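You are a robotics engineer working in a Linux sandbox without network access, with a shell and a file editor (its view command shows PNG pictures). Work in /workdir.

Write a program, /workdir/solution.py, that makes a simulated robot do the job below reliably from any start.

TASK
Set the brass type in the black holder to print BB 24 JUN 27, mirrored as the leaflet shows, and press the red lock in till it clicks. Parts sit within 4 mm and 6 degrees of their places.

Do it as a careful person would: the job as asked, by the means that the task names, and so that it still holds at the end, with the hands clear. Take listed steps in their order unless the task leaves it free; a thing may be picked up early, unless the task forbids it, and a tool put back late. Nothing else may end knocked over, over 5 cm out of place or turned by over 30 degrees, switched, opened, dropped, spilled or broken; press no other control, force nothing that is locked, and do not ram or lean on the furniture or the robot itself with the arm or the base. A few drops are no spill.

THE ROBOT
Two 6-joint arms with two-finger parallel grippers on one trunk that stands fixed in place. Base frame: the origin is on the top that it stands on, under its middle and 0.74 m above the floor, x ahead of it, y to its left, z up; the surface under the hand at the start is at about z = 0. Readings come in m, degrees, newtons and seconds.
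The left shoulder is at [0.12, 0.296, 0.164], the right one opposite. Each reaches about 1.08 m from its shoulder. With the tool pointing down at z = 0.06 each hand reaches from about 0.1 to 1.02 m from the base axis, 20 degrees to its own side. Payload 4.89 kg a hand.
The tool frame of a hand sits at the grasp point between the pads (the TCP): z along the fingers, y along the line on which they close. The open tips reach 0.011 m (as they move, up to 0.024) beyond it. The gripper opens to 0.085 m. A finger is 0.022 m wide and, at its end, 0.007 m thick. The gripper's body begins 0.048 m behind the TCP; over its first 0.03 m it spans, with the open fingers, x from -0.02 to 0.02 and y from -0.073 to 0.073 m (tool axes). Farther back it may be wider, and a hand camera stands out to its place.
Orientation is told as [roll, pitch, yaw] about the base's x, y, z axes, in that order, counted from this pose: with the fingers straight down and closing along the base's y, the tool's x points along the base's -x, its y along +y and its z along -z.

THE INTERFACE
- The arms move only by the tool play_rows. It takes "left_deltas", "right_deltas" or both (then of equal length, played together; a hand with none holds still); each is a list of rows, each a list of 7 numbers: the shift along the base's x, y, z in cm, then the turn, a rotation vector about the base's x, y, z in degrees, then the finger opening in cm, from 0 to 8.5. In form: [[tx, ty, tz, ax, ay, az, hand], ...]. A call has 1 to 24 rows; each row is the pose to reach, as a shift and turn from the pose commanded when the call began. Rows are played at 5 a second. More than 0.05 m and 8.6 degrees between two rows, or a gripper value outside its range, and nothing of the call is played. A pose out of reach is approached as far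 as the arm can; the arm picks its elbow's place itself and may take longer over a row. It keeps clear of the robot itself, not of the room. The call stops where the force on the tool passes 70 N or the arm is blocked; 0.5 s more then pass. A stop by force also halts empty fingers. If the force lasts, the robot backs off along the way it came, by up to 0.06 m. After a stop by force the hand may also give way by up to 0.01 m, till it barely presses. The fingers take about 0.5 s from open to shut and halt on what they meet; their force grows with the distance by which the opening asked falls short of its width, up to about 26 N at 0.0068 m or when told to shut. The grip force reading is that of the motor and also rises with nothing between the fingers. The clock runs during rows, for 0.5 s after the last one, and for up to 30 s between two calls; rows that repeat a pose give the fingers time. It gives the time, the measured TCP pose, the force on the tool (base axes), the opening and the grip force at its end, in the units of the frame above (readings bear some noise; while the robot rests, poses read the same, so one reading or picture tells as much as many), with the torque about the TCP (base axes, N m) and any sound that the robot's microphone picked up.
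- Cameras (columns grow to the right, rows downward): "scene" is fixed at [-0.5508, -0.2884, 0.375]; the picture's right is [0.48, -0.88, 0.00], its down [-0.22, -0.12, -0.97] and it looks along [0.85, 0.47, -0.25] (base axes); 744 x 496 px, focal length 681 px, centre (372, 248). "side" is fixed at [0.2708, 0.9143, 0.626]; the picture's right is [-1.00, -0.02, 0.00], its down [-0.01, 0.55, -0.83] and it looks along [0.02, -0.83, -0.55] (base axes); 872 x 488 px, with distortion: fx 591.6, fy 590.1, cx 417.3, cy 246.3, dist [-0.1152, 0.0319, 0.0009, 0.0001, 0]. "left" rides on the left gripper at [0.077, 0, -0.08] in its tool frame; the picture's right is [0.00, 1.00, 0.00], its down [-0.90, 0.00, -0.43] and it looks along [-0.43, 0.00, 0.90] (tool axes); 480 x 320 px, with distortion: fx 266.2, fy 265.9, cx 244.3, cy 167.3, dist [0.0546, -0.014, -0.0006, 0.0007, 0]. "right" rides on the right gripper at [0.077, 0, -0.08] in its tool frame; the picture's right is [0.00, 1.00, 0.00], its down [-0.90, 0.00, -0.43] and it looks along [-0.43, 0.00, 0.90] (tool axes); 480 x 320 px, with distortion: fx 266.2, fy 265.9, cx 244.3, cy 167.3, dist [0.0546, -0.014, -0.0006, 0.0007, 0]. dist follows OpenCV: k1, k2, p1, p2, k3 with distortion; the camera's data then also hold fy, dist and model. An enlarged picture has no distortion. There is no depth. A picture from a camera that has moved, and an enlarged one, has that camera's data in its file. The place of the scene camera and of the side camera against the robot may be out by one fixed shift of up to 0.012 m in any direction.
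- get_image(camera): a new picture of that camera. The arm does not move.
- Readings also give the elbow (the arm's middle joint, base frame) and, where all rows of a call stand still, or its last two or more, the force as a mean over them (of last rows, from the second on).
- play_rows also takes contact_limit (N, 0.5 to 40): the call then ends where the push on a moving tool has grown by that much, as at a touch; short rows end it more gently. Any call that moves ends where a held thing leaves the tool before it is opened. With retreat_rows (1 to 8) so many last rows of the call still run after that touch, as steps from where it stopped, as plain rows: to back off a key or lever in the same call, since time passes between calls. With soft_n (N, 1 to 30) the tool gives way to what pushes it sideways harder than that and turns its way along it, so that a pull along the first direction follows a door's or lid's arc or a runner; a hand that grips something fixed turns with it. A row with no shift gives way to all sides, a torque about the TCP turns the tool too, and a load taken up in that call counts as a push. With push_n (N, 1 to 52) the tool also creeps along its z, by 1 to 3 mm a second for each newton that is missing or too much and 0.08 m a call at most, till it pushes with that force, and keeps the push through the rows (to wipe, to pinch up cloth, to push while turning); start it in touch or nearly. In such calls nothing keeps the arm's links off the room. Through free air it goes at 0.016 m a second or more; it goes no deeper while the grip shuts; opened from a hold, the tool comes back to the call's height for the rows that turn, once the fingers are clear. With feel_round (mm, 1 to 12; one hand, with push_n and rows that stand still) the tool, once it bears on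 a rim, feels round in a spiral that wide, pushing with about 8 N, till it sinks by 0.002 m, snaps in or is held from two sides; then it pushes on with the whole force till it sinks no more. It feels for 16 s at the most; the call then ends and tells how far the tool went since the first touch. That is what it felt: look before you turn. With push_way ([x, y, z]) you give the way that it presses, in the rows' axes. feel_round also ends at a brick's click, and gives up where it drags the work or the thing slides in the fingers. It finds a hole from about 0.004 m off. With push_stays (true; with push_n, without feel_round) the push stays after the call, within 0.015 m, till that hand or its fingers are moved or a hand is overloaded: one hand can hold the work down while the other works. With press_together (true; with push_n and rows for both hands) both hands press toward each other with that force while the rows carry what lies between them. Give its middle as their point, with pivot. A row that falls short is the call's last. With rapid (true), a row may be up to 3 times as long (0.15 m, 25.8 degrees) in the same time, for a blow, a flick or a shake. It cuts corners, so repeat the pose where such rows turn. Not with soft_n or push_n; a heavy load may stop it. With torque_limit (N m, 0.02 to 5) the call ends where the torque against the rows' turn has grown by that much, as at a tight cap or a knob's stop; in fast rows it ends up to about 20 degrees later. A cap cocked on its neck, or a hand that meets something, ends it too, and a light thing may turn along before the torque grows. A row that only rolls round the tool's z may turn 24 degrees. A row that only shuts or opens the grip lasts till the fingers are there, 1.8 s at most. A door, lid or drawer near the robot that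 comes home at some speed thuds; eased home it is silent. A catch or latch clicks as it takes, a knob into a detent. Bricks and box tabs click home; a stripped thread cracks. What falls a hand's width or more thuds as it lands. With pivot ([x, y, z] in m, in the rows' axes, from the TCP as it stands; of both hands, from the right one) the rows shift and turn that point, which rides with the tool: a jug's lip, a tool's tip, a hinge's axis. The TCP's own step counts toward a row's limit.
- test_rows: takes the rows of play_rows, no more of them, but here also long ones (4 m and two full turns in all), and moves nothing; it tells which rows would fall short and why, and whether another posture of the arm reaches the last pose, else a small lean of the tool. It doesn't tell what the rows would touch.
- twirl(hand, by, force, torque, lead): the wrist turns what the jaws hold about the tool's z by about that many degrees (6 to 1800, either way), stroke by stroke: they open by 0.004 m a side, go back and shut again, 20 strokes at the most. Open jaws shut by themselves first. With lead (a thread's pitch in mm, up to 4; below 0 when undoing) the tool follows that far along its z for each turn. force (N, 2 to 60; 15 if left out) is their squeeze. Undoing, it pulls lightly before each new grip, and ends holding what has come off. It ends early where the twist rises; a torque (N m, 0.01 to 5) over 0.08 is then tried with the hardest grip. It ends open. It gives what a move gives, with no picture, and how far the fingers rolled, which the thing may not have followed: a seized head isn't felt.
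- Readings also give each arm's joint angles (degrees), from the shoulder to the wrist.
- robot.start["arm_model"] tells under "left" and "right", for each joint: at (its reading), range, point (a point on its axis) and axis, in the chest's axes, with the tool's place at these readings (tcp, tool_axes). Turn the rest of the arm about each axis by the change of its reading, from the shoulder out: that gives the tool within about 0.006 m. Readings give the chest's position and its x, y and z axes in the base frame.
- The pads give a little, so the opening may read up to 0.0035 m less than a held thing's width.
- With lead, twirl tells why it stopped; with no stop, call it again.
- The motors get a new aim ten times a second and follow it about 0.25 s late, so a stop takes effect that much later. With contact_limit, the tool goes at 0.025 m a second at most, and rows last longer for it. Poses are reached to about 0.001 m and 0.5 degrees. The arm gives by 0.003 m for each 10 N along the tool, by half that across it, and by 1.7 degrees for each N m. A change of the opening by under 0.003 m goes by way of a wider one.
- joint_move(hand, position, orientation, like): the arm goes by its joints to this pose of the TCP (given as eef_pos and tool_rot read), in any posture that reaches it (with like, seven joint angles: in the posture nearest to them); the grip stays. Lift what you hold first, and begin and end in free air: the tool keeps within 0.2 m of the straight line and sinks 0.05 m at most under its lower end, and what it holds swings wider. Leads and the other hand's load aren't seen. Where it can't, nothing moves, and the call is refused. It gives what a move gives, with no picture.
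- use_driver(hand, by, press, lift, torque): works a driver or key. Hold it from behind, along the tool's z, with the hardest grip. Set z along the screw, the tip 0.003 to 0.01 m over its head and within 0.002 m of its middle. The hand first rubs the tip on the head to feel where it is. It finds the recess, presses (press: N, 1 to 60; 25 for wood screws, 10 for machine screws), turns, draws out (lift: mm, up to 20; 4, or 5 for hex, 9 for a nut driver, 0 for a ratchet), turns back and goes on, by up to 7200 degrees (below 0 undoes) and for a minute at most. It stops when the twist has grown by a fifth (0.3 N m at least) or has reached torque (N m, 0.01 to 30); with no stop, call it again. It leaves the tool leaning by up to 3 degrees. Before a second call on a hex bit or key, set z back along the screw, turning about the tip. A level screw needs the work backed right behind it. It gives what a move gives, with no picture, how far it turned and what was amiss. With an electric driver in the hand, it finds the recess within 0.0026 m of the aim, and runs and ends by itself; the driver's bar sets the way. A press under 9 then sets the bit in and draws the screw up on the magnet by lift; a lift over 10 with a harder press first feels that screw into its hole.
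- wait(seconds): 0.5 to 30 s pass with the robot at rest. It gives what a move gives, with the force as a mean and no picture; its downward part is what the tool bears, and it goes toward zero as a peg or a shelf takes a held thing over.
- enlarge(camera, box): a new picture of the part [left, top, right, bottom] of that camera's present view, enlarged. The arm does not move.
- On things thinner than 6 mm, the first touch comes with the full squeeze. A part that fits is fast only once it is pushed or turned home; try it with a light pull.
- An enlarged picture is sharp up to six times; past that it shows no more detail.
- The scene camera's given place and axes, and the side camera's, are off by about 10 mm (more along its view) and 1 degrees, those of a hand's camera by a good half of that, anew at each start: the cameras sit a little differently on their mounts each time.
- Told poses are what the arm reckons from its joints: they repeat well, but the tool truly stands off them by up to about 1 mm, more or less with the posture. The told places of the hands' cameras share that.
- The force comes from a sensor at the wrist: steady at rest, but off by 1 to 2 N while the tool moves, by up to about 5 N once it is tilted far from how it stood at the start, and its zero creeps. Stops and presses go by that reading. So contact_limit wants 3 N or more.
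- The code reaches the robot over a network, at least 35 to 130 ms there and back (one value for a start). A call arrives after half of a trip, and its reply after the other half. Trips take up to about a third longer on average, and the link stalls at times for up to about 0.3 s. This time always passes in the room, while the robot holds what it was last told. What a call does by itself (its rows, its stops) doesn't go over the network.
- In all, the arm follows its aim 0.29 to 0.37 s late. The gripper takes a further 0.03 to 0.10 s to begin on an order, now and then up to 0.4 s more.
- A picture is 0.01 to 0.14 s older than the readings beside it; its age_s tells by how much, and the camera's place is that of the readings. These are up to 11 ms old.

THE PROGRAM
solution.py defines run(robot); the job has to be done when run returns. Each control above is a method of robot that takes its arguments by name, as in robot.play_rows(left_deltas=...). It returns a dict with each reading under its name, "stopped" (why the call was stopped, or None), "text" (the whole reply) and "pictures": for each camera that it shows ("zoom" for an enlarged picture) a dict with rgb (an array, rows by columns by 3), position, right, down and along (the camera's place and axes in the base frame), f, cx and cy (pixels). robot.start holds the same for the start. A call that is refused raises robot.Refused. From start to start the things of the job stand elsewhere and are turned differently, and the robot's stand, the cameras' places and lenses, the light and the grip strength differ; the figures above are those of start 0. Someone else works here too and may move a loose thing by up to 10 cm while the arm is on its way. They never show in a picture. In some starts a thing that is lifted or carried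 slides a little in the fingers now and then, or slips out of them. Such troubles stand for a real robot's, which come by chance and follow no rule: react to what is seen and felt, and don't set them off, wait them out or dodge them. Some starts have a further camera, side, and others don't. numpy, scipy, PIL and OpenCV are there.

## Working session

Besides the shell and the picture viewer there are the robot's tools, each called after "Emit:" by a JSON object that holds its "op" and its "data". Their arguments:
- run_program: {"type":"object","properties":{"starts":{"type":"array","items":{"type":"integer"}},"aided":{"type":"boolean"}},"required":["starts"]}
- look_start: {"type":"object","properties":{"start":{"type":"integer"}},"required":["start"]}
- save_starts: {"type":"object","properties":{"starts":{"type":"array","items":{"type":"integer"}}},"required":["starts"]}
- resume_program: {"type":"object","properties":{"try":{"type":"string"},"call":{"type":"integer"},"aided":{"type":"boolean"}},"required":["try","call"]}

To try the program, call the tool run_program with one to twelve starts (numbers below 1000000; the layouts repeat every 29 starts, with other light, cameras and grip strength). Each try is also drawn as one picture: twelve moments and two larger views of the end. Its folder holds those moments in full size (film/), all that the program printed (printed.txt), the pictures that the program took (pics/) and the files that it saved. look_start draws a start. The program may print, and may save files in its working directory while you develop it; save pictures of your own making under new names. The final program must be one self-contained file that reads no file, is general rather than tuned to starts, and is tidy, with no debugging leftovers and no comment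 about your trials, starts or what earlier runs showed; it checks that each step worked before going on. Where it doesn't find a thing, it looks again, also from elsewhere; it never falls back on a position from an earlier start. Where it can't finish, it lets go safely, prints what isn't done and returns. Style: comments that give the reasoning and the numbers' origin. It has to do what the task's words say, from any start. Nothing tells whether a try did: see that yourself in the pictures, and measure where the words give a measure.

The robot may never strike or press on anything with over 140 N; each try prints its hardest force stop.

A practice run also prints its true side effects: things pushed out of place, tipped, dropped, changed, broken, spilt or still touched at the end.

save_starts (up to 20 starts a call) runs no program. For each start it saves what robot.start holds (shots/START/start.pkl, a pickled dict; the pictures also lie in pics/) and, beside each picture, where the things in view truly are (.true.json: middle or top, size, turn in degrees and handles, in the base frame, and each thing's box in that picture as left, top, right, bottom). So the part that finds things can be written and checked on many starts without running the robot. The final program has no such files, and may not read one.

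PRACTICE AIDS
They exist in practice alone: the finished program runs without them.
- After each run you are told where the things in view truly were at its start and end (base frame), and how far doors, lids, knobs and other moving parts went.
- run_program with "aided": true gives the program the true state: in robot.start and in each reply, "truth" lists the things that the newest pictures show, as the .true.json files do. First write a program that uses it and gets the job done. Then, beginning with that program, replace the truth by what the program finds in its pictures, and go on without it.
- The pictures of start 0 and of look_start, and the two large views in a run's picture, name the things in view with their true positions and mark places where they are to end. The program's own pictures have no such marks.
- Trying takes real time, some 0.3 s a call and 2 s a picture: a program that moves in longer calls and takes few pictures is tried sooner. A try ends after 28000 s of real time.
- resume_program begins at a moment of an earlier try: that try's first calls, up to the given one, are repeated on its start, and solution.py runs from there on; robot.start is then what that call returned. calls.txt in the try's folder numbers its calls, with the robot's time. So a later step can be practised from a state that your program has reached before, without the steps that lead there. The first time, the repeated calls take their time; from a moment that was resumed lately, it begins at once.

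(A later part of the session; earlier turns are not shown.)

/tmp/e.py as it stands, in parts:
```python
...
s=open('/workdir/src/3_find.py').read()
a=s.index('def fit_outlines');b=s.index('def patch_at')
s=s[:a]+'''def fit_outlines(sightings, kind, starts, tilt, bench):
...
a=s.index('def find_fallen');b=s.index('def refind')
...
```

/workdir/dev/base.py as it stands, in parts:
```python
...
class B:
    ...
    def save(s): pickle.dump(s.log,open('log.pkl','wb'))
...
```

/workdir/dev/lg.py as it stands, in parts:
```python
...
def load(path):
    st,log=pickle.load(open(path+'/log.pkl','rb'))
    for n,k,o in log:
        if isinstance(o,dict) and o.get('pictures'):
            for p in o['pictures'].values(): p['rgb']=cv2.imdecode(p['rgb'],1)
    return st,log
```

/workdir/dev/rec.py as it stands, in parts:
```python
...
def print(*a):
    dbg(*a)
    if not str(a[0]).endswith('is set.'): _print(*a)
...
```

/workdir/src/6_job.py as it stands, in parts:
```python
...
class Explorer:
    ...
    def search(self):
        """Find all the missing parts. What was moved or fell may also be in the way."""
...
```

Emit:
{"op": "run_program", "data": {"starts": [2010,2011,2012,2013,2014,2015,2016,2017,2018,2019]}}

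```text
start 2010: the program ran to its end; ended at 407 s after 349 calls; force stops 0; side effects: none; picture: runs/040_start2010/film.png
truly, at the start (base frame, m): figure seven type slug middle [0.43, 0.213, 0.013], turned 103.0 degrees; figure two type slug middle [0.269, 0.368, 0.018], turned -131.0 degrees; june type slug middle [0.039, -0.136, 0.013], turned 45.0 degrees; figure four type slug middle [0.064, 0.108, 0.013], turned -171.0 degrees; figure two type slug middle [0.164, 0.083, 0.013], turned 108.0 degrees; best before type slug middle [0.433, -0.121, 0.013], turned -40.0 degrees; type lock middle [0.132, -0.064, 0.017], turned 107.0 degrees; leaflet middle [0.595, 0.017, 0.133], turned -89.0 degrees; figure three type slug middle [0.267, 0.316, 0.018], turned -92.0 degrees; january type slug middle [0.31, -0.315, 0.018], turned -87.0 degrees; word tray middle [0.275, -0.27, 0.006], turned -90.0 degrees; july type slug middle [0.24, -0.225, 0.018], turned -88.0 degrees; figure tray middle [0.232, 0.316, 0.006], turned -90.0 degrees; figure five type slug middle [0.197, 0.381, 0.018], turned -88.0 degrees
truly, at the end (base frame, m): figure seven type slug middle [0.275, 0.073, 0.029], turned -90.0 degrees; figure two type slug middle [0.275, -0.02, 0.029], turned -90.0 degrees; june type slug middle [0.275, 0.026, 0.029], turned -90.0 degrees; figure four type slug middle [0.275, -0.004, 0.029], turned -90.0 degrees; figure two type slug middle [0.275, 0.056, 0.029], turned -90.0 degrees; best before type slug middle [0.275, -0.044, 0.029], turned -90.0 degrees; type lock middle [0.275, -0.071, 0.033], turned -90.0 degrees; figure five type slug middle [0.197, 0.381, 0.018], turned -88.0 degrees; january type slug middle [0.31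, -0.315, 0.018], turned -87.0 degrees; figure three type slug middle [0.267, 0.316, 0.018], turned -92.0 degrees
Trying again: the fingers did not come down beside 4.
The holder prints BB 24 JUN 27 and the lock has clicked.

start 2011: the program ran to its end; ended at 347 s after 302 calls; force stops 0; side effects: none; picture: runs/040_start2011/film.png
truly, at the start (base frame, m): figure seven type slug middle [0.219, -0.09, 0.013], turned 159.0 degrees; figure two type slug middle [0.197, 0.108, 0.013], turned 98.0 degrees; june type slug middle [0.449, -0.325, 0.013], turned 43.0 degrees; figure four type slug middle [0.296, 0.149, 0.018], turned -34.0 degrees; figure two type slug middle [0.313, 0.35, 0.013], turned 90.0 degrees; best before type slug middle [0.21, -0.267, 0.013], turned 46.0 degrees; type lock middle [0.142, -0.179, 0.017], turned 20.0 degrees; leaflet middle [0.623, -0.165, 0.133], turned -98.0 degrees; january type slug middle [0.36, -0.415, 0.018], turned -87.0 degrees; figure three type slug middle [0.388, 0.161, 0.018], turned -96.0 degrees; word tray middle [0.325, -0.37, 0.006], turned -90.0 degrees; july type slug middle [0.29, -0.325, 0.018], turned -88.0 degrees; figure tray middle [0.353, 0.163, 0.006], turned -94.0 degrees; figure five type slug middle [0.323, 0.231, 0.018], turned -92.0 degrees
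truly, at the end (base frame, m): figure seven type slug middle [0.325, -0.027, 0.029], turned -90.0 degrees; figure two type slug middle [0.325, -0.044, 0.029], turned -90.0 degrees; june type slug middle [0.325, -0.074, 0.029], turned -90.0 degrees; figure four type slug middle [0.325, -0.104, 0.029], turned -90.0 degrees; figure two type slug middle [0.325, -0.121, 0.029], turned -90.0 degrees; best before type slug middle [0.325, -0.145, 0.029], turned -90.0 degrees; type lock middle [0.325, -0.171, 0.033], turned -90.0 degrees; january type slug middle [0.36, -0.415, 0.018], turned -87.0 degrees; word tray middle [0.325, -0.37, 0.006], turned -90.0 degrees; july type slug middle [0.29, -0.325, 0.018], turned -88.0 degrees
The holder prints BB 24 JUN 27 and the lock has clicked.

start 2012: the program ran to its end; ended at 288 s after 254 calls; force stops 0; side effects: none; picture: runs/040_start2012/film.png
truly, at the start (base frame, m): figure seven type slug middle [0.241, 0.09, 0.013], turned -92.0 degrees; figure two type slug middle [0.223, 0.221, 0.013], turned 102.0 degrees; june type slug middle [0.18, -0.17, 0.013], turned 175.0 degrees; figure four type slug middle [0.452, 0.238, 0.013], turned 45.0 degrees; figure two type slug middle [0.138, 0.178, 0.013], turned 7.0 degrees; best before type slug middle [0.384, -0.003, 0.013], turned -78.0 degrees; type lock middle [0.095, 0.071, 0.017], turned -173.0 degrees; figure three type slug middle [0.36, 0.37, 0.018], turned -92.0 degrees; figure tray middle [0.325, 0.37, 0.006], turned -90.0 degrees; figure five type slug middle [0.29, 0.435, 0.018], turned -88.0 degrees; leaflet middle [0.603, 0.174, 0.133], turned -94.0 degrees; january type slug middle [0.36, -0.215, 0.018], turned -87.0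 degrees; word tray middle [0.325, -0.17, 0.006], turned -90.0 degrees; july type slug middle [0.29, -0.125, 0.018], turned -88.0 degrees
truly, at the end (base frame, m): figure seven type slug middle [0.325, 0.173, 0.029], turned -90.0 degrees; figure two type slug middle [0.325, 0.156, 0.029], turned -90.0 degrees; june type slug middle [0.325, 0.126, 0.029], turned -90.0 degrees; figure four type slug middle [0.325, 0.096, 0.029], turned -90.0 degrees; figure two type slug middle [0.325, 0.079, 0.029], turned -90.0 degrees; best before type slug middle [0.325, 0.056, 0.029], turned -90.0 degrees; type lock middle [0.325, 0.029, 0.033], turned -90.0 degrees; figure five type slug middle [0.29, 0.435, 0.018], turned -88.0 degrees; figure three type slug middle [0.36, 0.37, 0.018], turned -92.0 degrees; figure tray middle [0.325, 0.37, 0.006], turned -90.0 degrees
The holder prints BB 24 JUN 27 and the lock has clicked.

start 2013: the program ran to its end; ended at 361 s after 308 calls; force stops 0; side effects: none; picture: runs/040_start2013/film.png
truly, at the start (base frame, m): figure seven type slug middle [0.17, -0.11, 0.013], turned 129.0 degrees; figure two type slug middle [0.242, 0.243, 0.018], turned 45.0 degrees; june type slug middle [0.083, -0.217, 0.013], turned 151.0 degrees; figure four type slug middle [0.3, 0.151, 0.018], turned -79.0 degrees; figure two type slug middle [0.449, 0.118, 0.013], turned -176.0 degrees; best before type slug middle [0.453, -0.107, 0.013], turned -23.0 degrees; type lock middle [0.451, -0.015, 0.017], turned -62.0 degrees; leaflet middle [0.613, 0.058, 0.133], turned -98.0 degrees; january type slug middle [0.36, -0.315, 0.018], turned -87.0 degrees; word tray middle [0.325, -0.27, 0.006], turned -90.0 degrees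; july type slug middle [0.29, -0.225, 0.018], turned -88.0 degrees; figure three type slug middle [0.319, 0.244, 0.018], turned -113.0 degrees; figure tray middle [0.286, 0.257, 0.006], turned -111.0 degrees
truly, at the end (base frame, m): figure seven type slug middle [0.325, 0.073, 0.029], turned -90.0 degrees; figure two type slug middle [0.325, -0.02, 0.029], turned -90.0 degrees; june type slug middle [0.325, 0.026, 0.029], turned -90.0 degrees; figure four type slug middle [0.325, -0.004, 0.029], turned -90.0 degrees; figure two type slug middle [0.325, 0.056, 0.029], turned -90.0 degrees; best before type slug middle [0.325, -0.044, 0.029], turned -90.0 degrees; type lock middle [0.325, -0.071, 0.033], turned 90.0 degrees; january type slug middle [0.36, -0.315, 0.018], turned -87.0 degrees; figure five type slug middle [0.276, 0.33, 0.018], turned -109.0 degrees
The holder prints BB 24 JUN 27 and the lock has clicked.

start 2014: the program ran to its end; ended at 275 s after 245 calls; force stops 0; side effects: none; picture: runs/040_start2014/film.png
truly, at the start (base frame, m): figure seven type slug middle [0.131, 0.119, 0.013], turned -14.0 degrees; figure two type slug middle [0.434, 0.071, 0.013], turned -160.0 degrees; june type slug middle [0.44, -0.049, 0.013], turned -81.0 degrees; figure four type slug middle [0.131, 0.034, 0.013], turned -152.0 degrees; figure two type slug middle [0.383, -0.067, 0.013], turned 8.0 degrees; best before type slug middle [0.198, -0.068, 0.013], turned -141.0 degrees; type lock middle [0.435, 0.001, 0.017], turned 88.0 degrees; leaflet middle [0.584, -0.075, 0.133], turned -93.0 degrees; figure three type slug middle [0.36, 0.27, 0.018], turned -92.0 degrees; figure tray middle [0.325, 0.27, 0.006],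 turned -90.0 degrees; figure five type slug middle [0.29, 0.335, 0.018], turned -88.0 degrees; january type slug middle [0.36, -0.315, 0.018], turned -87.0 degrees; word tray middle [0.325, -0.27, 0.006], turned -90.0 degrees; july type slug middle [0.29, -0.225, 0.018], turned -88.0 degrees
truly, at the end (base frame, m): figure seven type slug middle [0.325, 0.073, 0.029], turned -90.0 degrees; figure two type slug middle [0.325, 0.056, 0.029], turned -90.0 degrees; june type slug middle [0.325, 0.026, 0.029], turned -90.0 degrees; figure four type slug middle [0.325, -0.004, 0.029], turned -90.0 degrees; figure two type slug middle [0.325, -0.021, 0.029], turned -90.0 degrees; best before type slug middle [0.325, -0.044, 0.029], turned -90.0 degrees; type lock middle [0.325, -0.071, 0.033], turned -90.0 degrees; figure five type slug middle [0.29, 0.335, 0.018], turned -88.0 degrees; january type slug middle [0.36, -0.315, 0.018], turned -87.0 degrees; figure three type slug middle [0.36, 0.27, 0.018], turned -92.0 degrees
The holder prints BB 24 JUN 27 and the lock has clicked.

start 2015: the program ran to its end; ended at 300 s after 245 calls; force stops 0; side effects: none; picture: runs/040_start2015/film.png
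truly, at the start (base frame, m): figure seven type slug middle [0.436, 0.099, 0.013], turned 167.0 degrees; figure two type slug middle [0.437, 0.155, 0.013], turned -127.0 degrees; june type slug middle [0.202, -0.01, 0.013], turned 179.0 degrees; figure four type slug middle [0.444, 0.386, 0.013], turned -164.0 degrees; figure two type slug middle [0.254, 0.169, 0.018], turned 87.0 degrees; best before type slug middle [0.167, -0.127, 0.013], turned -159.0 degrees; type lock middle [0.417, -0.034, 0.017], turned 33.0 degrees; leaflet middle [0.595, -0.057, 0.133], turned -86.0 degrees; january type slug middle [0.36, -0.315, 0.018], turned -87.0 degrees; july type slug middle [0.29, -0.225, 0.018], turned -88.0 degrees; word tray middle [0.325, -0.27, 0.006], turned -90.0 degrees; figure three type slug middle [0.31, 0.261, 0.018], turned -77.0 degrees; figure tray middle [0.277, 0.252, 0.006], turned -75.0 degrees
truly, at the end (base frame, m): figure seven type slug middle [0.325, 0.073, 0.029], turned -90.0 degrees; figure two type slug middle [0.325, -0.021, 0.029], turned -90.0 degrees; june type slug middle [0.325, 0.026, 0.029], turned -90.0 degrees; figure four type slug middle [0.325, -0.004, 0.029], turned -90.0 degrees; figure two type slug middle [0.325, 0.056, 0.029], turned -90.0 degrees; best before type slug middle [0.325, -0.044, 0.029], turned -90.0 degrees; type lock middle [0.325, -0.071, 0.033], turned -90.0 degrees; january type slug middle [0.36, -0.315, 0.018], turned -87.0 degrees
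The holder prints BB 24 JUN 27 and the lock has clicked.

start 2016: the program ran to its end; ended at 297 s after 252 calls; force stops 0; side effects: none; picture: runs/040_start2016/film.png
truly, at the start (base frame, m): figure seven type slug middle [0.252, 0.03, 0.013], turned -84.0 degrees; figure two type slug middle [0.424, 0.041, 0.013], turned 109.0 degrees; june type slug middle [0.241, -0.071, 0.013], turned 74.0 degrees; figure four type slug middle [0.429, 0.116, 0.013], turned 95.0 degrees; figure two type slug middle [0.457, 0.268, 0.013], turned 78.0 degrees; best before type slug middle [0.472, -0.166, 0.013], turned 79.0 degrees; type lock middle [0.204, -0.235, 0.017], turned 158.0 degrees; leaflet middle [0.619, -0.042, 0.133], turned -85.0 degrees; figure three type slug middle [0.36, 0.27, 0.018], turned -92.0 degrees; january type slug middle [0.36, -0.315, 0.018], turned -87.0 degrees; word tray middle [0.325, -0.27, 0.006], turned -90.0 degrees; july type slug middle [0.29, -0.225, 0.018], turned -88.0 degrees; figure tray middle [0.325, 0.27, 0.006], turned -90.0 degrees; figure five type slug middle [0.29, 0.335, 0.018], turned -88.0 degrees
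truly, at the end (base frame, m): figure seven type slug middle [0.325, 0.073, 0.029], turned -90.0 degrees; figure two type slug middle [0.325, 0.056, 0.029], turned -90.0 degrees; june type slug middle [0.325, 0.026, 0.029], turned -90.0 degrees; figure four type slug middle [0.325, -0.005, 0.029], turned -90.0 degrees; figure two type slug middle [0.325, -0.021, 0.029], turned -90.0 degrees; best before type slug middle [0.325, -0.045, 0.029], turned -90.0 degrees; type lock middle [0.325, -0.071, 0.033], turned -90.0 degrees; figure five type slug middle [0.29, 0.335, 0.018], turned -88.0 degrees; january type slug middle [0.36, -0.315, 0.018], turned -87.0 degrees; figure three type slug middle [0.36, 0.27, 0.018], turned -92.0 degrees
The holder prints BB 24 JUN 27 and the lock has clicked.

start 2017: the program ran to its end; ended at 332 s after 398 calls; force stops 0; side effects: none; picture: runs/040_start2017/film.png
truly, at the start (base frame, m): figure seven type slug middle [0.154, 0.031, 0.013], turned 104.0 degrees; figure two type slug middle [0.129, 0.12, 0.013], turned -66.0 degrees; june type slug middle [0.24, -0.041, 0.013], turned 142.0 degrees; figure four type slug middle [0.147, 0.3, 0.013], turned -93.0 degrees; figure two type slug middle [0.449, 0.08, 0.013], turned 27.0 degrees; best before type slug middle [0.436, -0.307, 0.013], turned -173.0 degrees; type lock middle [0.463, -0.005, 0.017], turned 10.0 degrees; leaflet middle [0.613, -0.05, 0.133], turned -94.0 degrees; figure three type slug middle [0.36, 0.27, 0.018], turned -92.0 degrees; january type slug middle [0.36, -0.315, 0.018], turned -87.0 degrees; figure tray middle [0.325, 0.27, 0.006], turned -90.0 degrees; word tray middle [0.325, -0.27, 0.006], turned -90.0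 degrees; july type slug middle [0.29, -0.225, 0.018], turned -88.0 degrees; figure five type slug middle [0.29, 0.335, 0.018], turned -88.0 degrees
truly, at the end (base frame, m): figure seven type slug middle [0.325, 0.073, 0.029], turned -90.0 degrees; figure two type slug middle [0.325, -0.021, 0.029], turned -90.0 degrees; june type slug middle [0.325, 0.026, 0.029], turned -90.0 degrees; figure four type slug middle [0.325, -0.004, 0.029], turned -90.0 degrees; figure two type slug middle [0.325, 0.056, 0.029], turned -90.0 degrees; best before type slug middle [0.325, -0.044, 0.029], turned -90.0 degrees; type lock middle [0.325, -0.071, 0.033], turned 90.0 degrees; figure five type slug middle [0.29, 0.335, 0.018], turned -88.0 degrees; january type slug middle [0.36, -0.315, 0.018], turned -87.0 degrees; figure three type slug middle [0.36, 0.27, 0.018], turned -92.0 degrees
The holder prints BB 24 JUN 27 and the lock has clicked.

start 2018: the program ran to its end; ended at 418 s after 371 calls; force stops 0; side effects: none; picture: runs/040_start2018/film.png
truly, at the start (base frame, m): figure seven type slug middle [0.147, 0.062, 0.013], turned -173.0 degrees; figure two type slug middle [0.468, 0.154, 0.013], turned 22.0 degrees; june type slug middle [0.09, -0.23, 0.013], turned 96.0 degrees; figure four type slug middle [0.556, 0.354, 0.013], turned 172.0 degrees; figure two type slug middle [0.226, 0.114, 0.013], turned 164.0 degrees; best before type slug middle [0.389, -0.055, 0.018], turned -104.0 degrees; type lock middle [0.416, 0.199, 0.017], turned -165.0 degrees; january type slug middle [0.401, -0.189, 0.018], turned -91.0 degrees; leaflet middle [0.607, 0.103, 0.133], turned -93.0 degrees; word tray middle [0.369, -0.142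, 0.006], turned -94.0 degrees; july type slug middle [0.337, -0.095, 0.018], turned -92.0 degrees; figure three type slug middle [0.36, 0.37, 0.018], turned -92.0 degrees; figure tray middle [0.325, 0.37, 0.006], turned -90.0 degrees; figure five type slug middle [0.29, 0.435, 0.018], turned -88.0 degrees
truly, at the end (base frame, m): figure seven type slug middle [0.325, 0.173, 0.029], turned -90.0 degrees; figure two type slug middle [0.325, 0.079, 0.029], turned -90.0 degrees; june type slug middle [0.325, 0.126, 0.029], turned -90.0 degrees; figure four type slug middle [0.325, 0.096, 0.029], turned -90.0 degrees; figure two type slug middle [0.325, 0.156, 0.029], turned -90.0 degrees; best before type slug middle [0.325, 0.056, 0.029], turned -90.0 degrees; type lock middle [0.325, 0.029, 0.033], turned 90.0 degrees; figure five type slug middle [0.29, 0.435, 0.018], turned -88.0 degrees; figure three type slug middle [0.36, 0.37, 0.018], turned -92.0 degrees; figure tray middle [0.325, 0.37, 0.006], turned -90.0 degrees
Trying again: 7 slipped out of the fingers.
Trying again: 4 slipped out of the fingers.
The holder prints BB 24 JUN 27 and the lock has clicked.

start 2019: the program ran to its end; ended at 301 s after 251 calls; force stops 0; side effects: none; picture: runs/040_start2019/film.png
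truly, at the start (base frame, m): figure seven type slug middle [0.494, 0.256, 0.013], turned 171.0 degrees; figure two type slug middle [0.296, 0.356, 0.018], turned -61.0 degrees; june type slug middle [0.447, 0.071, 0.013], turned -176.0 degrees; figure four type slug middle [0.565, 0.224, 0.013], turned 148.0 degrees; figure two type slug middle [0.215, 0.045, 0.013], turned 95.0 degrees; best before type slug middle [0.263, -0.184, 0.018], turned 97.0 degrees; type lock middle [0.162, 0.029, 0.017], turned 13.0 degrees; leaflet middle [0.613, -0.046, 0.133], turned -94.0 degrees
truly, at the end (base frame, m): figure seven type slug middle [0.325, 0.123, 0.029], turned -90.0 degrees; figure two type slug middle [0.325, 0.028, 0.029], turned -90.0 degrees; june type slug middle [0.325, 0.076, 0.029], turned -90.0 degrees; figure four type slug middle [0.325, 0.046, 0.029], turned -90.0 degrees; figure two type slug middle [0.325, 0.106, 0.029], turned -90.0 degrees; best before type slug middle [0.325, 0.005, 0.029], turned -90.0 degrees; type lock middle [0.325, -0.021, 0.033], turned -90.0 degrees; figure five type slug middle [0.224, 0.394, 0.018], turned -99.0 degrees; figure three type slug middle [0.28, 0.317, 0.018], turned -103.0 degrees; figure tray middle [0.245, 0.324, 0.006], turned -101.0 degrees
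The holder prints BB 24 JUN 27 and the lock has clicked.
```

```bash
cd /workdir; for r in 040_start2010 039_start2004 039_start2003; do echo $r; ls runs/$r/film | tr '\n' ' '; echo; ls runs/$r/pics/*.png | wc -l; done; cat runs/040_start2010/pics/$(ls runs/040_start2010/pics | grep json | sed -n 60p) | head -c 700; python3 - <<'E'
import glob,re,json
fs=sorted(glob.glob('/workdir/runs/040_start2010/pics/*_zoom.json'), key=lambda p:int(re.search(r'/(\d+)_zoom',p).group(1)))
for f in fs[45:]:
    j=json.load(open(f)); print(f.split('/')[-1], [round(x,3) for x in j['position']], round(j['f']))
E
```

```text
040_start2010
00_0s.png 01_26s.png 02_47s.png 03_72s.png 04_93s.png 05_124s.png 06_148s.png 07_187s.png 08_221s.png 09_278s.png 10_332s.png 11_407s.png 
100
039_start2004
00_0s.png 01_24s.png 02_46s.png 03_71s.png 04_97s.png 05_126s.png 06_148s.png 07_187s.png 08_240s.png 09_300s.png 10_353s.png 11_431s.png 
116
039_start2003
00_0s.png 01_25s.png 02_62s.png 03_87s.png 04_130s.png 05_165s.png 06_230s.png 07_289s.png 08_398s.png 09_496s.png 10_650s.png 11_701s.png 
174
{"position": [0.2517, 0.0193, 0.3005], "right": [-0.0027, -1.0, 0.0014], "down": [-0.9034, 0.0031, 0.4288], "along": [-0.4288, -0.0001, -0.9034], "f": 873.2, "cx": 124.5, "cy": 362.5, "age_s": 0.041}157_zoom.json [-0.014, -0.189, 0.117] 535
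163_zoom.json [0.277, 0.105, 0.175] 498
164_zoom.json [0.278, 0.105, 0.175] 294
172_zoom.json [0.276, 0.103, 0.174] 706
178_zoom.json [0.048, 0.183, 0.175] 948
181_zoom.json [0.049, 0.186, 0.119] 628
195_zoom.json [0.253, 0.021, 0.175] 1157
199_zoom.json [0.252, 0.018, 0.138] 872
204_zoom.json [0.252, 0.019, 0.3] 271
205_zoom.json [0.252, 0.019, 0.3] 1060
206_zoom.json [0.252, 0.019, 0.3] 873
211_zoom.json [0.216, 0.001, 0.212] 1065
212_zoom.json [0.216, 0.001, 0.212] 1063
213_zoom.json [0.216, 0.001, 0.212] 1062
214_zoom.json [0.216, 0.001, 0.212] 1064
217_zoom.json [0.179, 0.096, 0.175] 937
220_zoom.json [0.179, 0.096, 0.117] 627
233_zoom.json [0.252, 0.042, 0.175] 1169
236_zoom.json [0.253, 0.041, 0.119] 737
242_zoom.json [0.276, 0.07, 0.175] 664
243_zoom.json [0.276, 0.07, 0.175] 312
251_zoom.json [0.275, 0.07, 0.174] 1037
285_zoom.json [0.239, 0.333, 0.192] 1264
288_zoom.json [0.239, 0.336, 0.144] 846
302_zoom.json [0.396, 0.084, 0.175] 1166
306_zoom.json [0.396, 0.085, 0.118] 735
311_zoom.json [0.275, 0.054, 0.175] 668
312_zoom.json [0.275, 0.054, 0.175] 329
319_zoom.json [0.276, 0.052, 0.176] 1048
325_zoom.json [0.374, -0.071, 0.174] 944
328_zoom.json [0.376, -0.071, 0.117] 628
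333_zoom.json [0.277, 0.034, 0.175] 578
334_zoom.json [0.277, 0.034, 0.175] 362
342_zoom.json [0.275, 0.033, 0.176] 856
346_zoom.json [0.217, -0.0, 0.211] 1090
347_zoom.json [0.217, 0.0, 0.211] 1089
348_zoom.json [0.217, 0.0, 0.211] 1089
349_zoom.json [0.217, 0.0, 0.211] 1086
350_zoom.json [0.217, 0.0, 0.211] 1086
351_zoom.json [0.217, 0.0, 0.211] 1089
355_zoom.json [0.212, -0.079, 0.176] 1019
358_zoom.json [0.212, -0.08, 0.127] 689
365_zoom.json [0.276, 0.005, 0.175] 633
366_zoom.json [0.276, 0.005, 0.175] 416
378_zoom.json [0.217, 0.0, 0.212] 1094
379_zoom.json [0.217, 0.0, 0.212] 1092
380_zoom.json [0.217, 0.0, 0.212] 1089
381_zoom.json [0.217, 0.0, 0.212] 1089
382_zoom.json [0.217, 0.0, 0.212] 1090
383_zoom.json [0.217, 0.0, 0.212] 1090
384_zoom.json [0.217, 0.0, 0.212] 1022
```

View /workdir/runs/040_start2010/film.png

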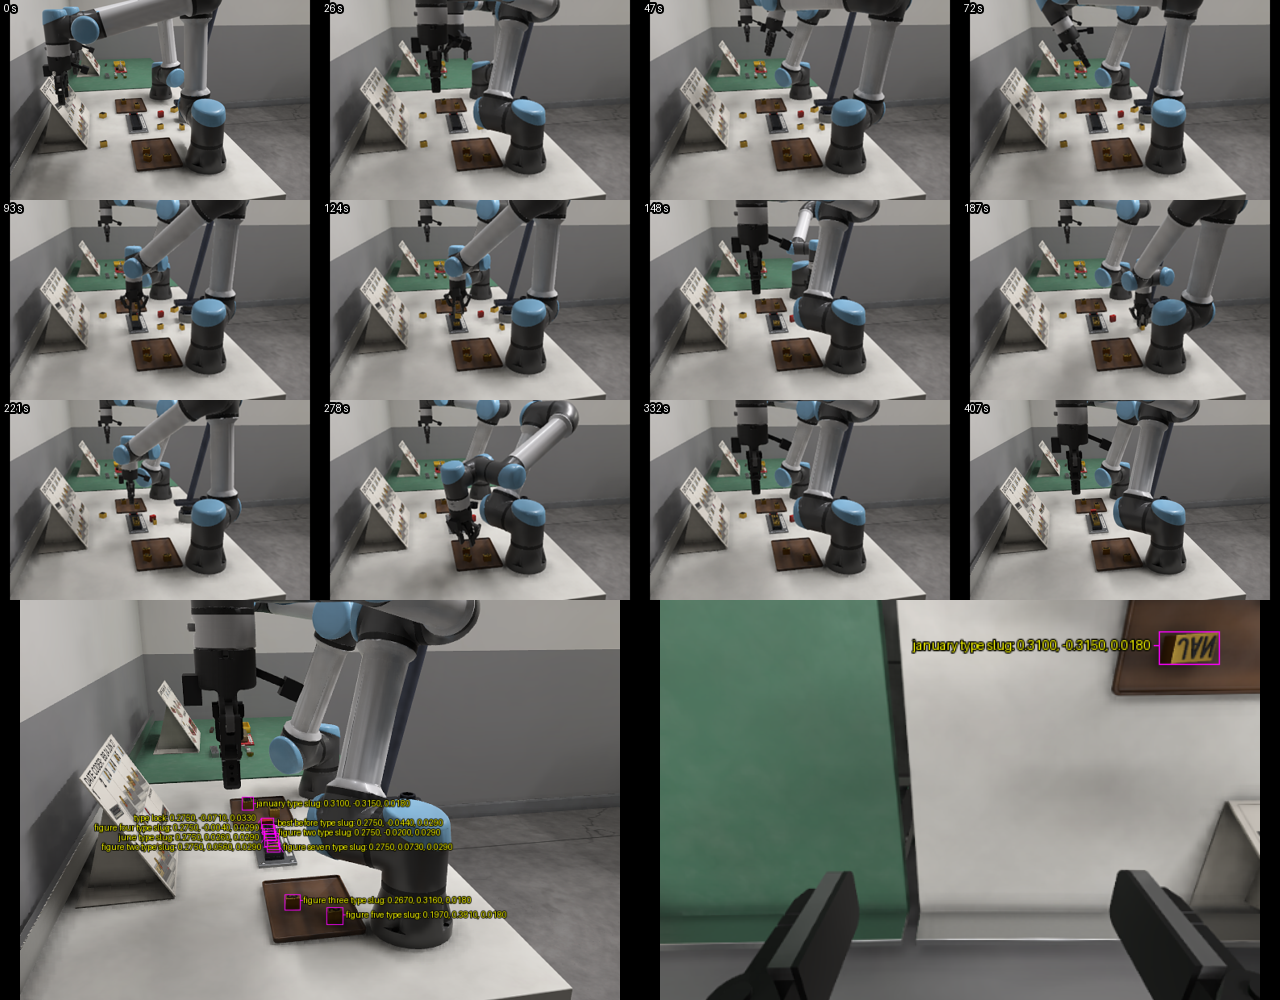

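```bash
cd /workdir && python3 - <<'E'
from PIL import Image
ids=[181,195,199,204,205,217]
W=Image.new('RGB',(480*3,640))
for i,n in enumerate(ids): W.paste(Image.open(f'runs/040_start2010/pics/{n}_zoom.png').convert('RGB').resize((480,320)),(480*(i%3),320*(i//3)))
W.save('/tmp/a.png')
E
sed -n 150,200p runs/040_start2010/calls.txt | cut -c1-100
```

```text
150 172.4 s test_rows
151 177.0 s play_rows
152 177.2 s test_rows
153 181.2 s play_rows
154 181.2 s enlarge
155 182.3 s play_rows
156 186.1 s play_rows
157 186.1 s enlarge
158 187.4 s play_rows
159 189.1 s play_rows
160 190.5 s play_rows
161 190.8 s test_rows
162 192.7 s play_rows
163 196.1 s play_rows
164 198.3 s play_rows
165 200.0 s play_rows
166 201.2 s play_rows
167 201.4 s test_rows
168 205.0 s play_rows
169 205.0 s enlarge
170 206.1 s play_rows
171 209.1 s play_rows
172 209.1 s enlarge
173 210.2 s play_rows
174 212.2 s play_rows
175 212.2 s test_rows
176 214.0 s play_rows
177 214.0 s enlarge
178 214.1 s enlarge
179 214.5 s enlarge
180 214.8 s test_rows
181 219.5 s play_rows
182 220.8 s play_rows
183 220.9 s enlarge
184 221.1 s enlarge
185 221.2 s enlarge
186 221.5 s enlarge
187 221.8 s test_rows
188 224.9 s play_rows
189 225.0 s enlarge
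190 226.0 s play_rows
191 229.8 s play_rows
192 229.8 s enlarge
193 231.7 s play_rows
194 233.1 s play_rows
195 233.4 s test_rows
196 234.4 s play_rows
197 237.7 s play_rows
198 240.5 s play_rows
199 242.2 s play_rows
200 243.4 s play_rows
```

View /tmp/a.png

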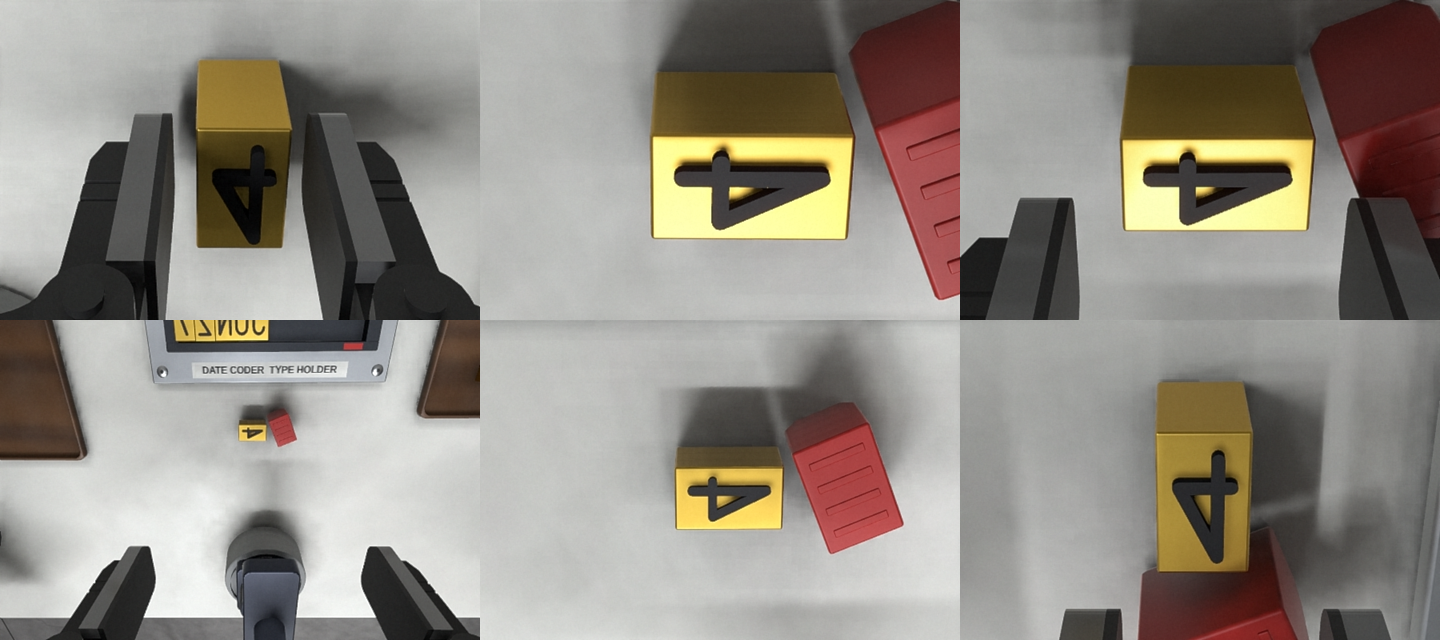

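```bash
cd /workdir && python3 - <<'E'
from PIL import Image, ImageDraw
import glob,re,json
fs=sorted(glob.glob('runs/040_start2010/film/*.png'))
print(Image.open(fs[0]).size)
W=Image.new('RGB',(400*4,300*3))
for i,f in enumerate(fs):
    im=Image.open(f).convert('RGB'); w,h=im.size
    im=im.crop((int(w*.33),int(h*.42),int(w*.70),int(h*.82))).resize((400,300),Image.LANCZOS)
    ImageDraw.Draw(im).text((4,4),f.split('/')[-1],fill='yellow')
    W.paste(im,(400*(i%4),300*(i//4)))
W.save('/tmp/a.png')
fs=sorted(glob.glob('/workdir/runs/040_start2010/pics/*_zoom.json'), key=lambda p:int(re.search(r'/(\d+)_zoom',p).group(1)))
for f in fs[18:46]:
    j=json.load(open(f)); print(f.split('/')[-1], [round(x,3) for x in j['position']], round(j['f']))
E
```

```text
(640, 400)
051_zoom.json [0.271, -0.019, 0.426] 271
052_zoom.json [0.271, -0.02, 0.426] 1522
057_zoom.json [0.205, 0.002, 0.417] 271
059_zoom.json [0.242, 0.001, 0.454] 271
062_zoom.json [0.179, 0.09, 0.334] 538
066_zoom.json [0.179, -0.071, 0.334] 541
069_zoom.json [0.211, 0.009, 0.22] 327
072_zoom.json [0.257, -0.073, 0.316] 389
076_zoom.json [0.252, -0.103, 0.422] 472
081_zoom.json [0.248, 0.124, 0.421] 469
084_zoom.json [0.254, 0.095, 0.316] 387
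088_zoom.json [0.293, 0.161, 0.448] 271
089_zoom.json [0.293, 0.161, 0.448] 1416
090_zoom.json [0.293, 0.161, 0.448] 1485
093_zoom.json [0.303, 0.272, 0.42] 271
096_zoom.json [0.27, 0.021, 0.426] 271
100_zoom.json [0.412, 0.295, 0.174] 1169
104_zoom.json [0.412, 0.296, 0.118] 741
111_zoom.json [0.275, -0.006, 0.175] 673
112_zoom.json [0.275, -0.006, 0.175] 394
120_zoom.json [0.276, -0.01, 0.174] 1041
125_zoom.json [0.139, 0.161, 0.175] 1151
129_zoom.json [0.14, 0.164, 0.118] 735
136_zoom.json [0.275, -0.023, 0.175] 672
137_zoom.json [0.275, -0.023, 0.175] 365
145_zoom.json [0.274, -0.026, 0.176] 1049
154_zoom.json [-0.017, -0.192, 0.174] 793
157_zoom.json [-0.014, -0.189, 0.117] 535
```

View /tmp/a.png

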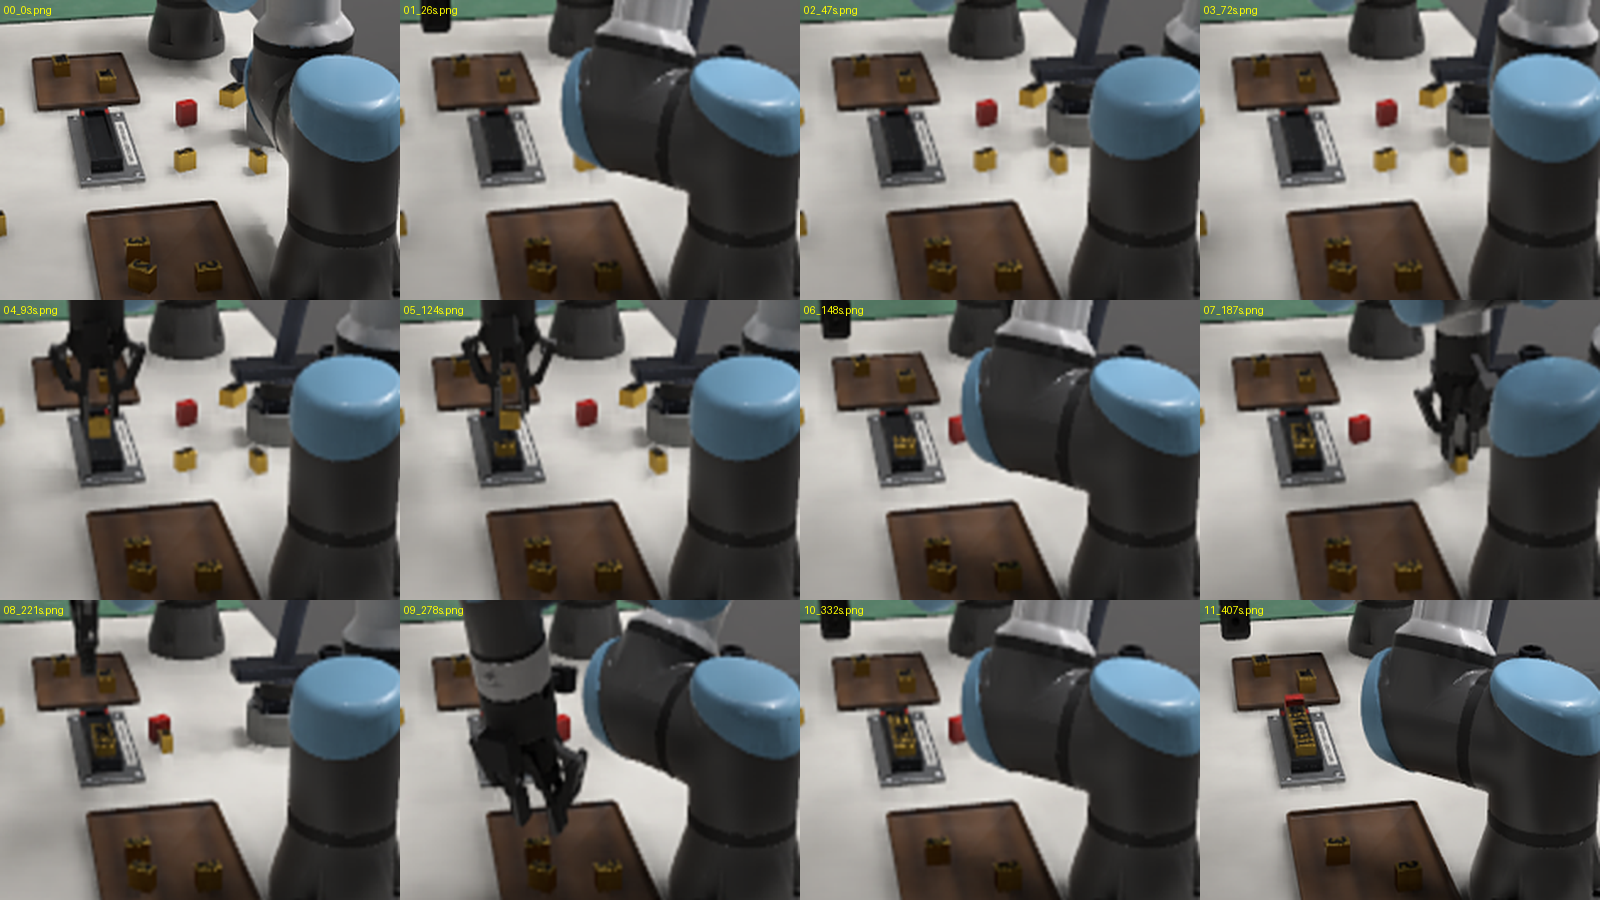

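```bash
cd /workdir && python3 - <<'E'
import glob,re,json
for run,lo in (('039_start2004',30),('039_start2003',45)):
    fs=sorted(glob.glob(f'/workdir/runs/{run}/pics/*_zoom.json'), key=lambda p:int(re.search(r'/(\d+)_zoom',p).group(1)))
    print(run)
    out=[]
    for f in fs[lo:lo+62]:
        j=json.load(open(f)); out.append("%s(%.2f,%.2f,%.3f)"%(f.split('/')[-1][:-10], *j['position']))
    print(' '.join(out))
E
```

```text
039_start2004
089(0.29,0.16,0.448) 090(0.29,0.16,0.448) 091(0.29,0.16,0.448) 092(0.29,0.16,0.448) 095(0.30,0.27,0.420) 096(0.30,0.27,0.420) 100(0.27,0.02,0.426) 103(0.37,0.31,0.176) 107(0.37,0.31,0.119) 114(0.32,0.09,0.175) 115(0.32,0.09,0.175) 123(0.32,0.09,0.174) 128(0.44,0.21,0.174) 132(0.44,0.21,0.119) 139(0.32,0.23,0.175) 140(0.32,0.23,0.175) 148(0.33,0.23,0.176) 154(0.46,0.17,0.158) 157(0.38,0.28,0.158) 161(0.24,0.26,0.158) 164(0.19,0.14,0.158) 167(0.27,0.03,0.158) 170(0.40,0.04,0.158) 176(0.31,0.15,0.216) 179(0.33,0.23,0.176) 182(0.32,0.23,0.136) 195(0.40,0.17,0.175) 198(0.40,0.17,0.118) 204(0.33,0.23,0.175) 205(0.33,0.23,0.175) 215(0.32,0.22,0.176) 218(0.40,-0.01,0.175) 222(0.40,-0.01,0.116) 227(0.32,0.20,0.175) 228(0.32,0.20,0.175) 236(0.33,0.20,0.175) 269(0.15,0.31,0.191) 273(0.15,0.31,0.143) 286(0.17,0.16,0.176) 289(0.17,0.16,0.119) 296(0.32,0.01,0.175) 297(0.32,0.01,0.175) 304(0.32,0.01,0.176) 308(0.11,0.04,0.174) 311(0.11,0.04,0.118) 316(0.32,-0.00,0.175) 317(0.32,-0.00,0.175) 325(0.32,-0.00,0.175) 357(0.07,-0.24,0.192) 361(0.07,-0.23,0.137) 373(0.20,0.01,0.175) 376(0.20,0.01,0.117) 387(0.24,0.12,0.300) 388(0.24,0.12,0.300) 391(0.27,0.10,0.211) 392(0.27,0.10,0.211) 393(0.27,0.10,0.211) 394(0.27,0.10,0.211) 395(0.27,0.10,0.211) 396(0.26,0.10,0.211) 399(0.20,0.08,0.175) 402(0.20,0.08,0.127)
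039_start2003
139(0.29,0.02,0.149) 144(0.22,0.14,0.207) 149(0.26,0.15,0.206) 153(0.26,0.15,0.140) 166(0.17,0.12,0.175) 170(0.17,0.12,0.119) 175(0.32,0.24,0.175) 176(0.32,0.24,0.175) 184(0.32,0.24,0.176) 187(0.44,0.21,0.175) 191(0.44,0.21,0.119) 197(0.32,0.23,0.174) 199(0.32,0.23,0.175) 207(0.32,0.22,0.178) 212(0.32,-0.28,0.176) 216(0.33,-0.28,0.124) 227(0.26,-0.13,0.299) 228(0.26,-0.13,0.299) 232(0.42,-0.13,0.149) 235(0.29,-0.09,0.149) 239(0.19,-0.18,0.149) 242(0.22,-0.31,0.149) 245(0.36,-0.35,0.149) 248(0.45,-0.26,0.149) 256(0.33,-0.23,0.206) 259(0.27,0.10,0.213) 260(0.27,0.10,0.213) 261(0.27,0.10,0.213) 264(0.34,-0.21,0.207) 268(0.34,-0.21,0.143) 281(0.39,0.10,0.206) 284(0.39,0.10,0.141) 297(0.33,0.06,0.175) 302(0.33,0.06,0.300) 303(0.33,0.06,0.300) 306(0.27,0.10,0.212) 307(0.27,0.10,0.212) 308(0.27,0.10,0.212) 311(0.33,0.06,0.174) 314(0.33,0.06,0.116) 325(0.33,0.07,0.300) 326(0.33,0.07,0.300) 329(0.27,0.10,0.212) 330(0.27,0.10,0.212) 331(0.27,0.10,0.212) 334(0.33,0.06,0.175) 337(0.33,0.06,0.116) 346(0.33,0.06,0.300) 347(0.33,0.06,0.300) 350(0.27,0.10,0.212) 351(0.27,0.10,0.212) 352(0.27,0.10,0.212) 355(0.33,0.06,0.175) 358(0.33,0.06,0.117) 366(0.33,0.06,0.300) 367(0.33,0.06,0.300) 370(0.27,0.10,0.212) 371(0.27,0.10,0.212) 372(0.27,0.10,0.212) 377(0.40,0.09,0.174) 381(0.40,0.09,0.116) 386(0.32,0.20,0.175)
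```

```bash
cd /workdir && python3 - <<'E'
from PIL import Image, ImageDraw
ids=[('039_start2004',n) for n in (132,139,148,154,161,167,269,273)]+[('039_start2003',n) for n in (311,314,325,326,334,337,347,358)]
W=Image.new('RGB',(390*4,260*4))
for i,(r,n) in enumerate(ids):
    im=Image.open(f'runs/{r}/pics/{n}_zoom.png').convert('RGB').resize((390,260))
    ImageDraw.Draw(im).text((4,4),f'{r[-4:]} {n}',fill='cyan')
    W.paste(im,(390*(i%4),260*(i//4)))
W.save('/tmp/a.png')
E
```

```text
(no output)
```

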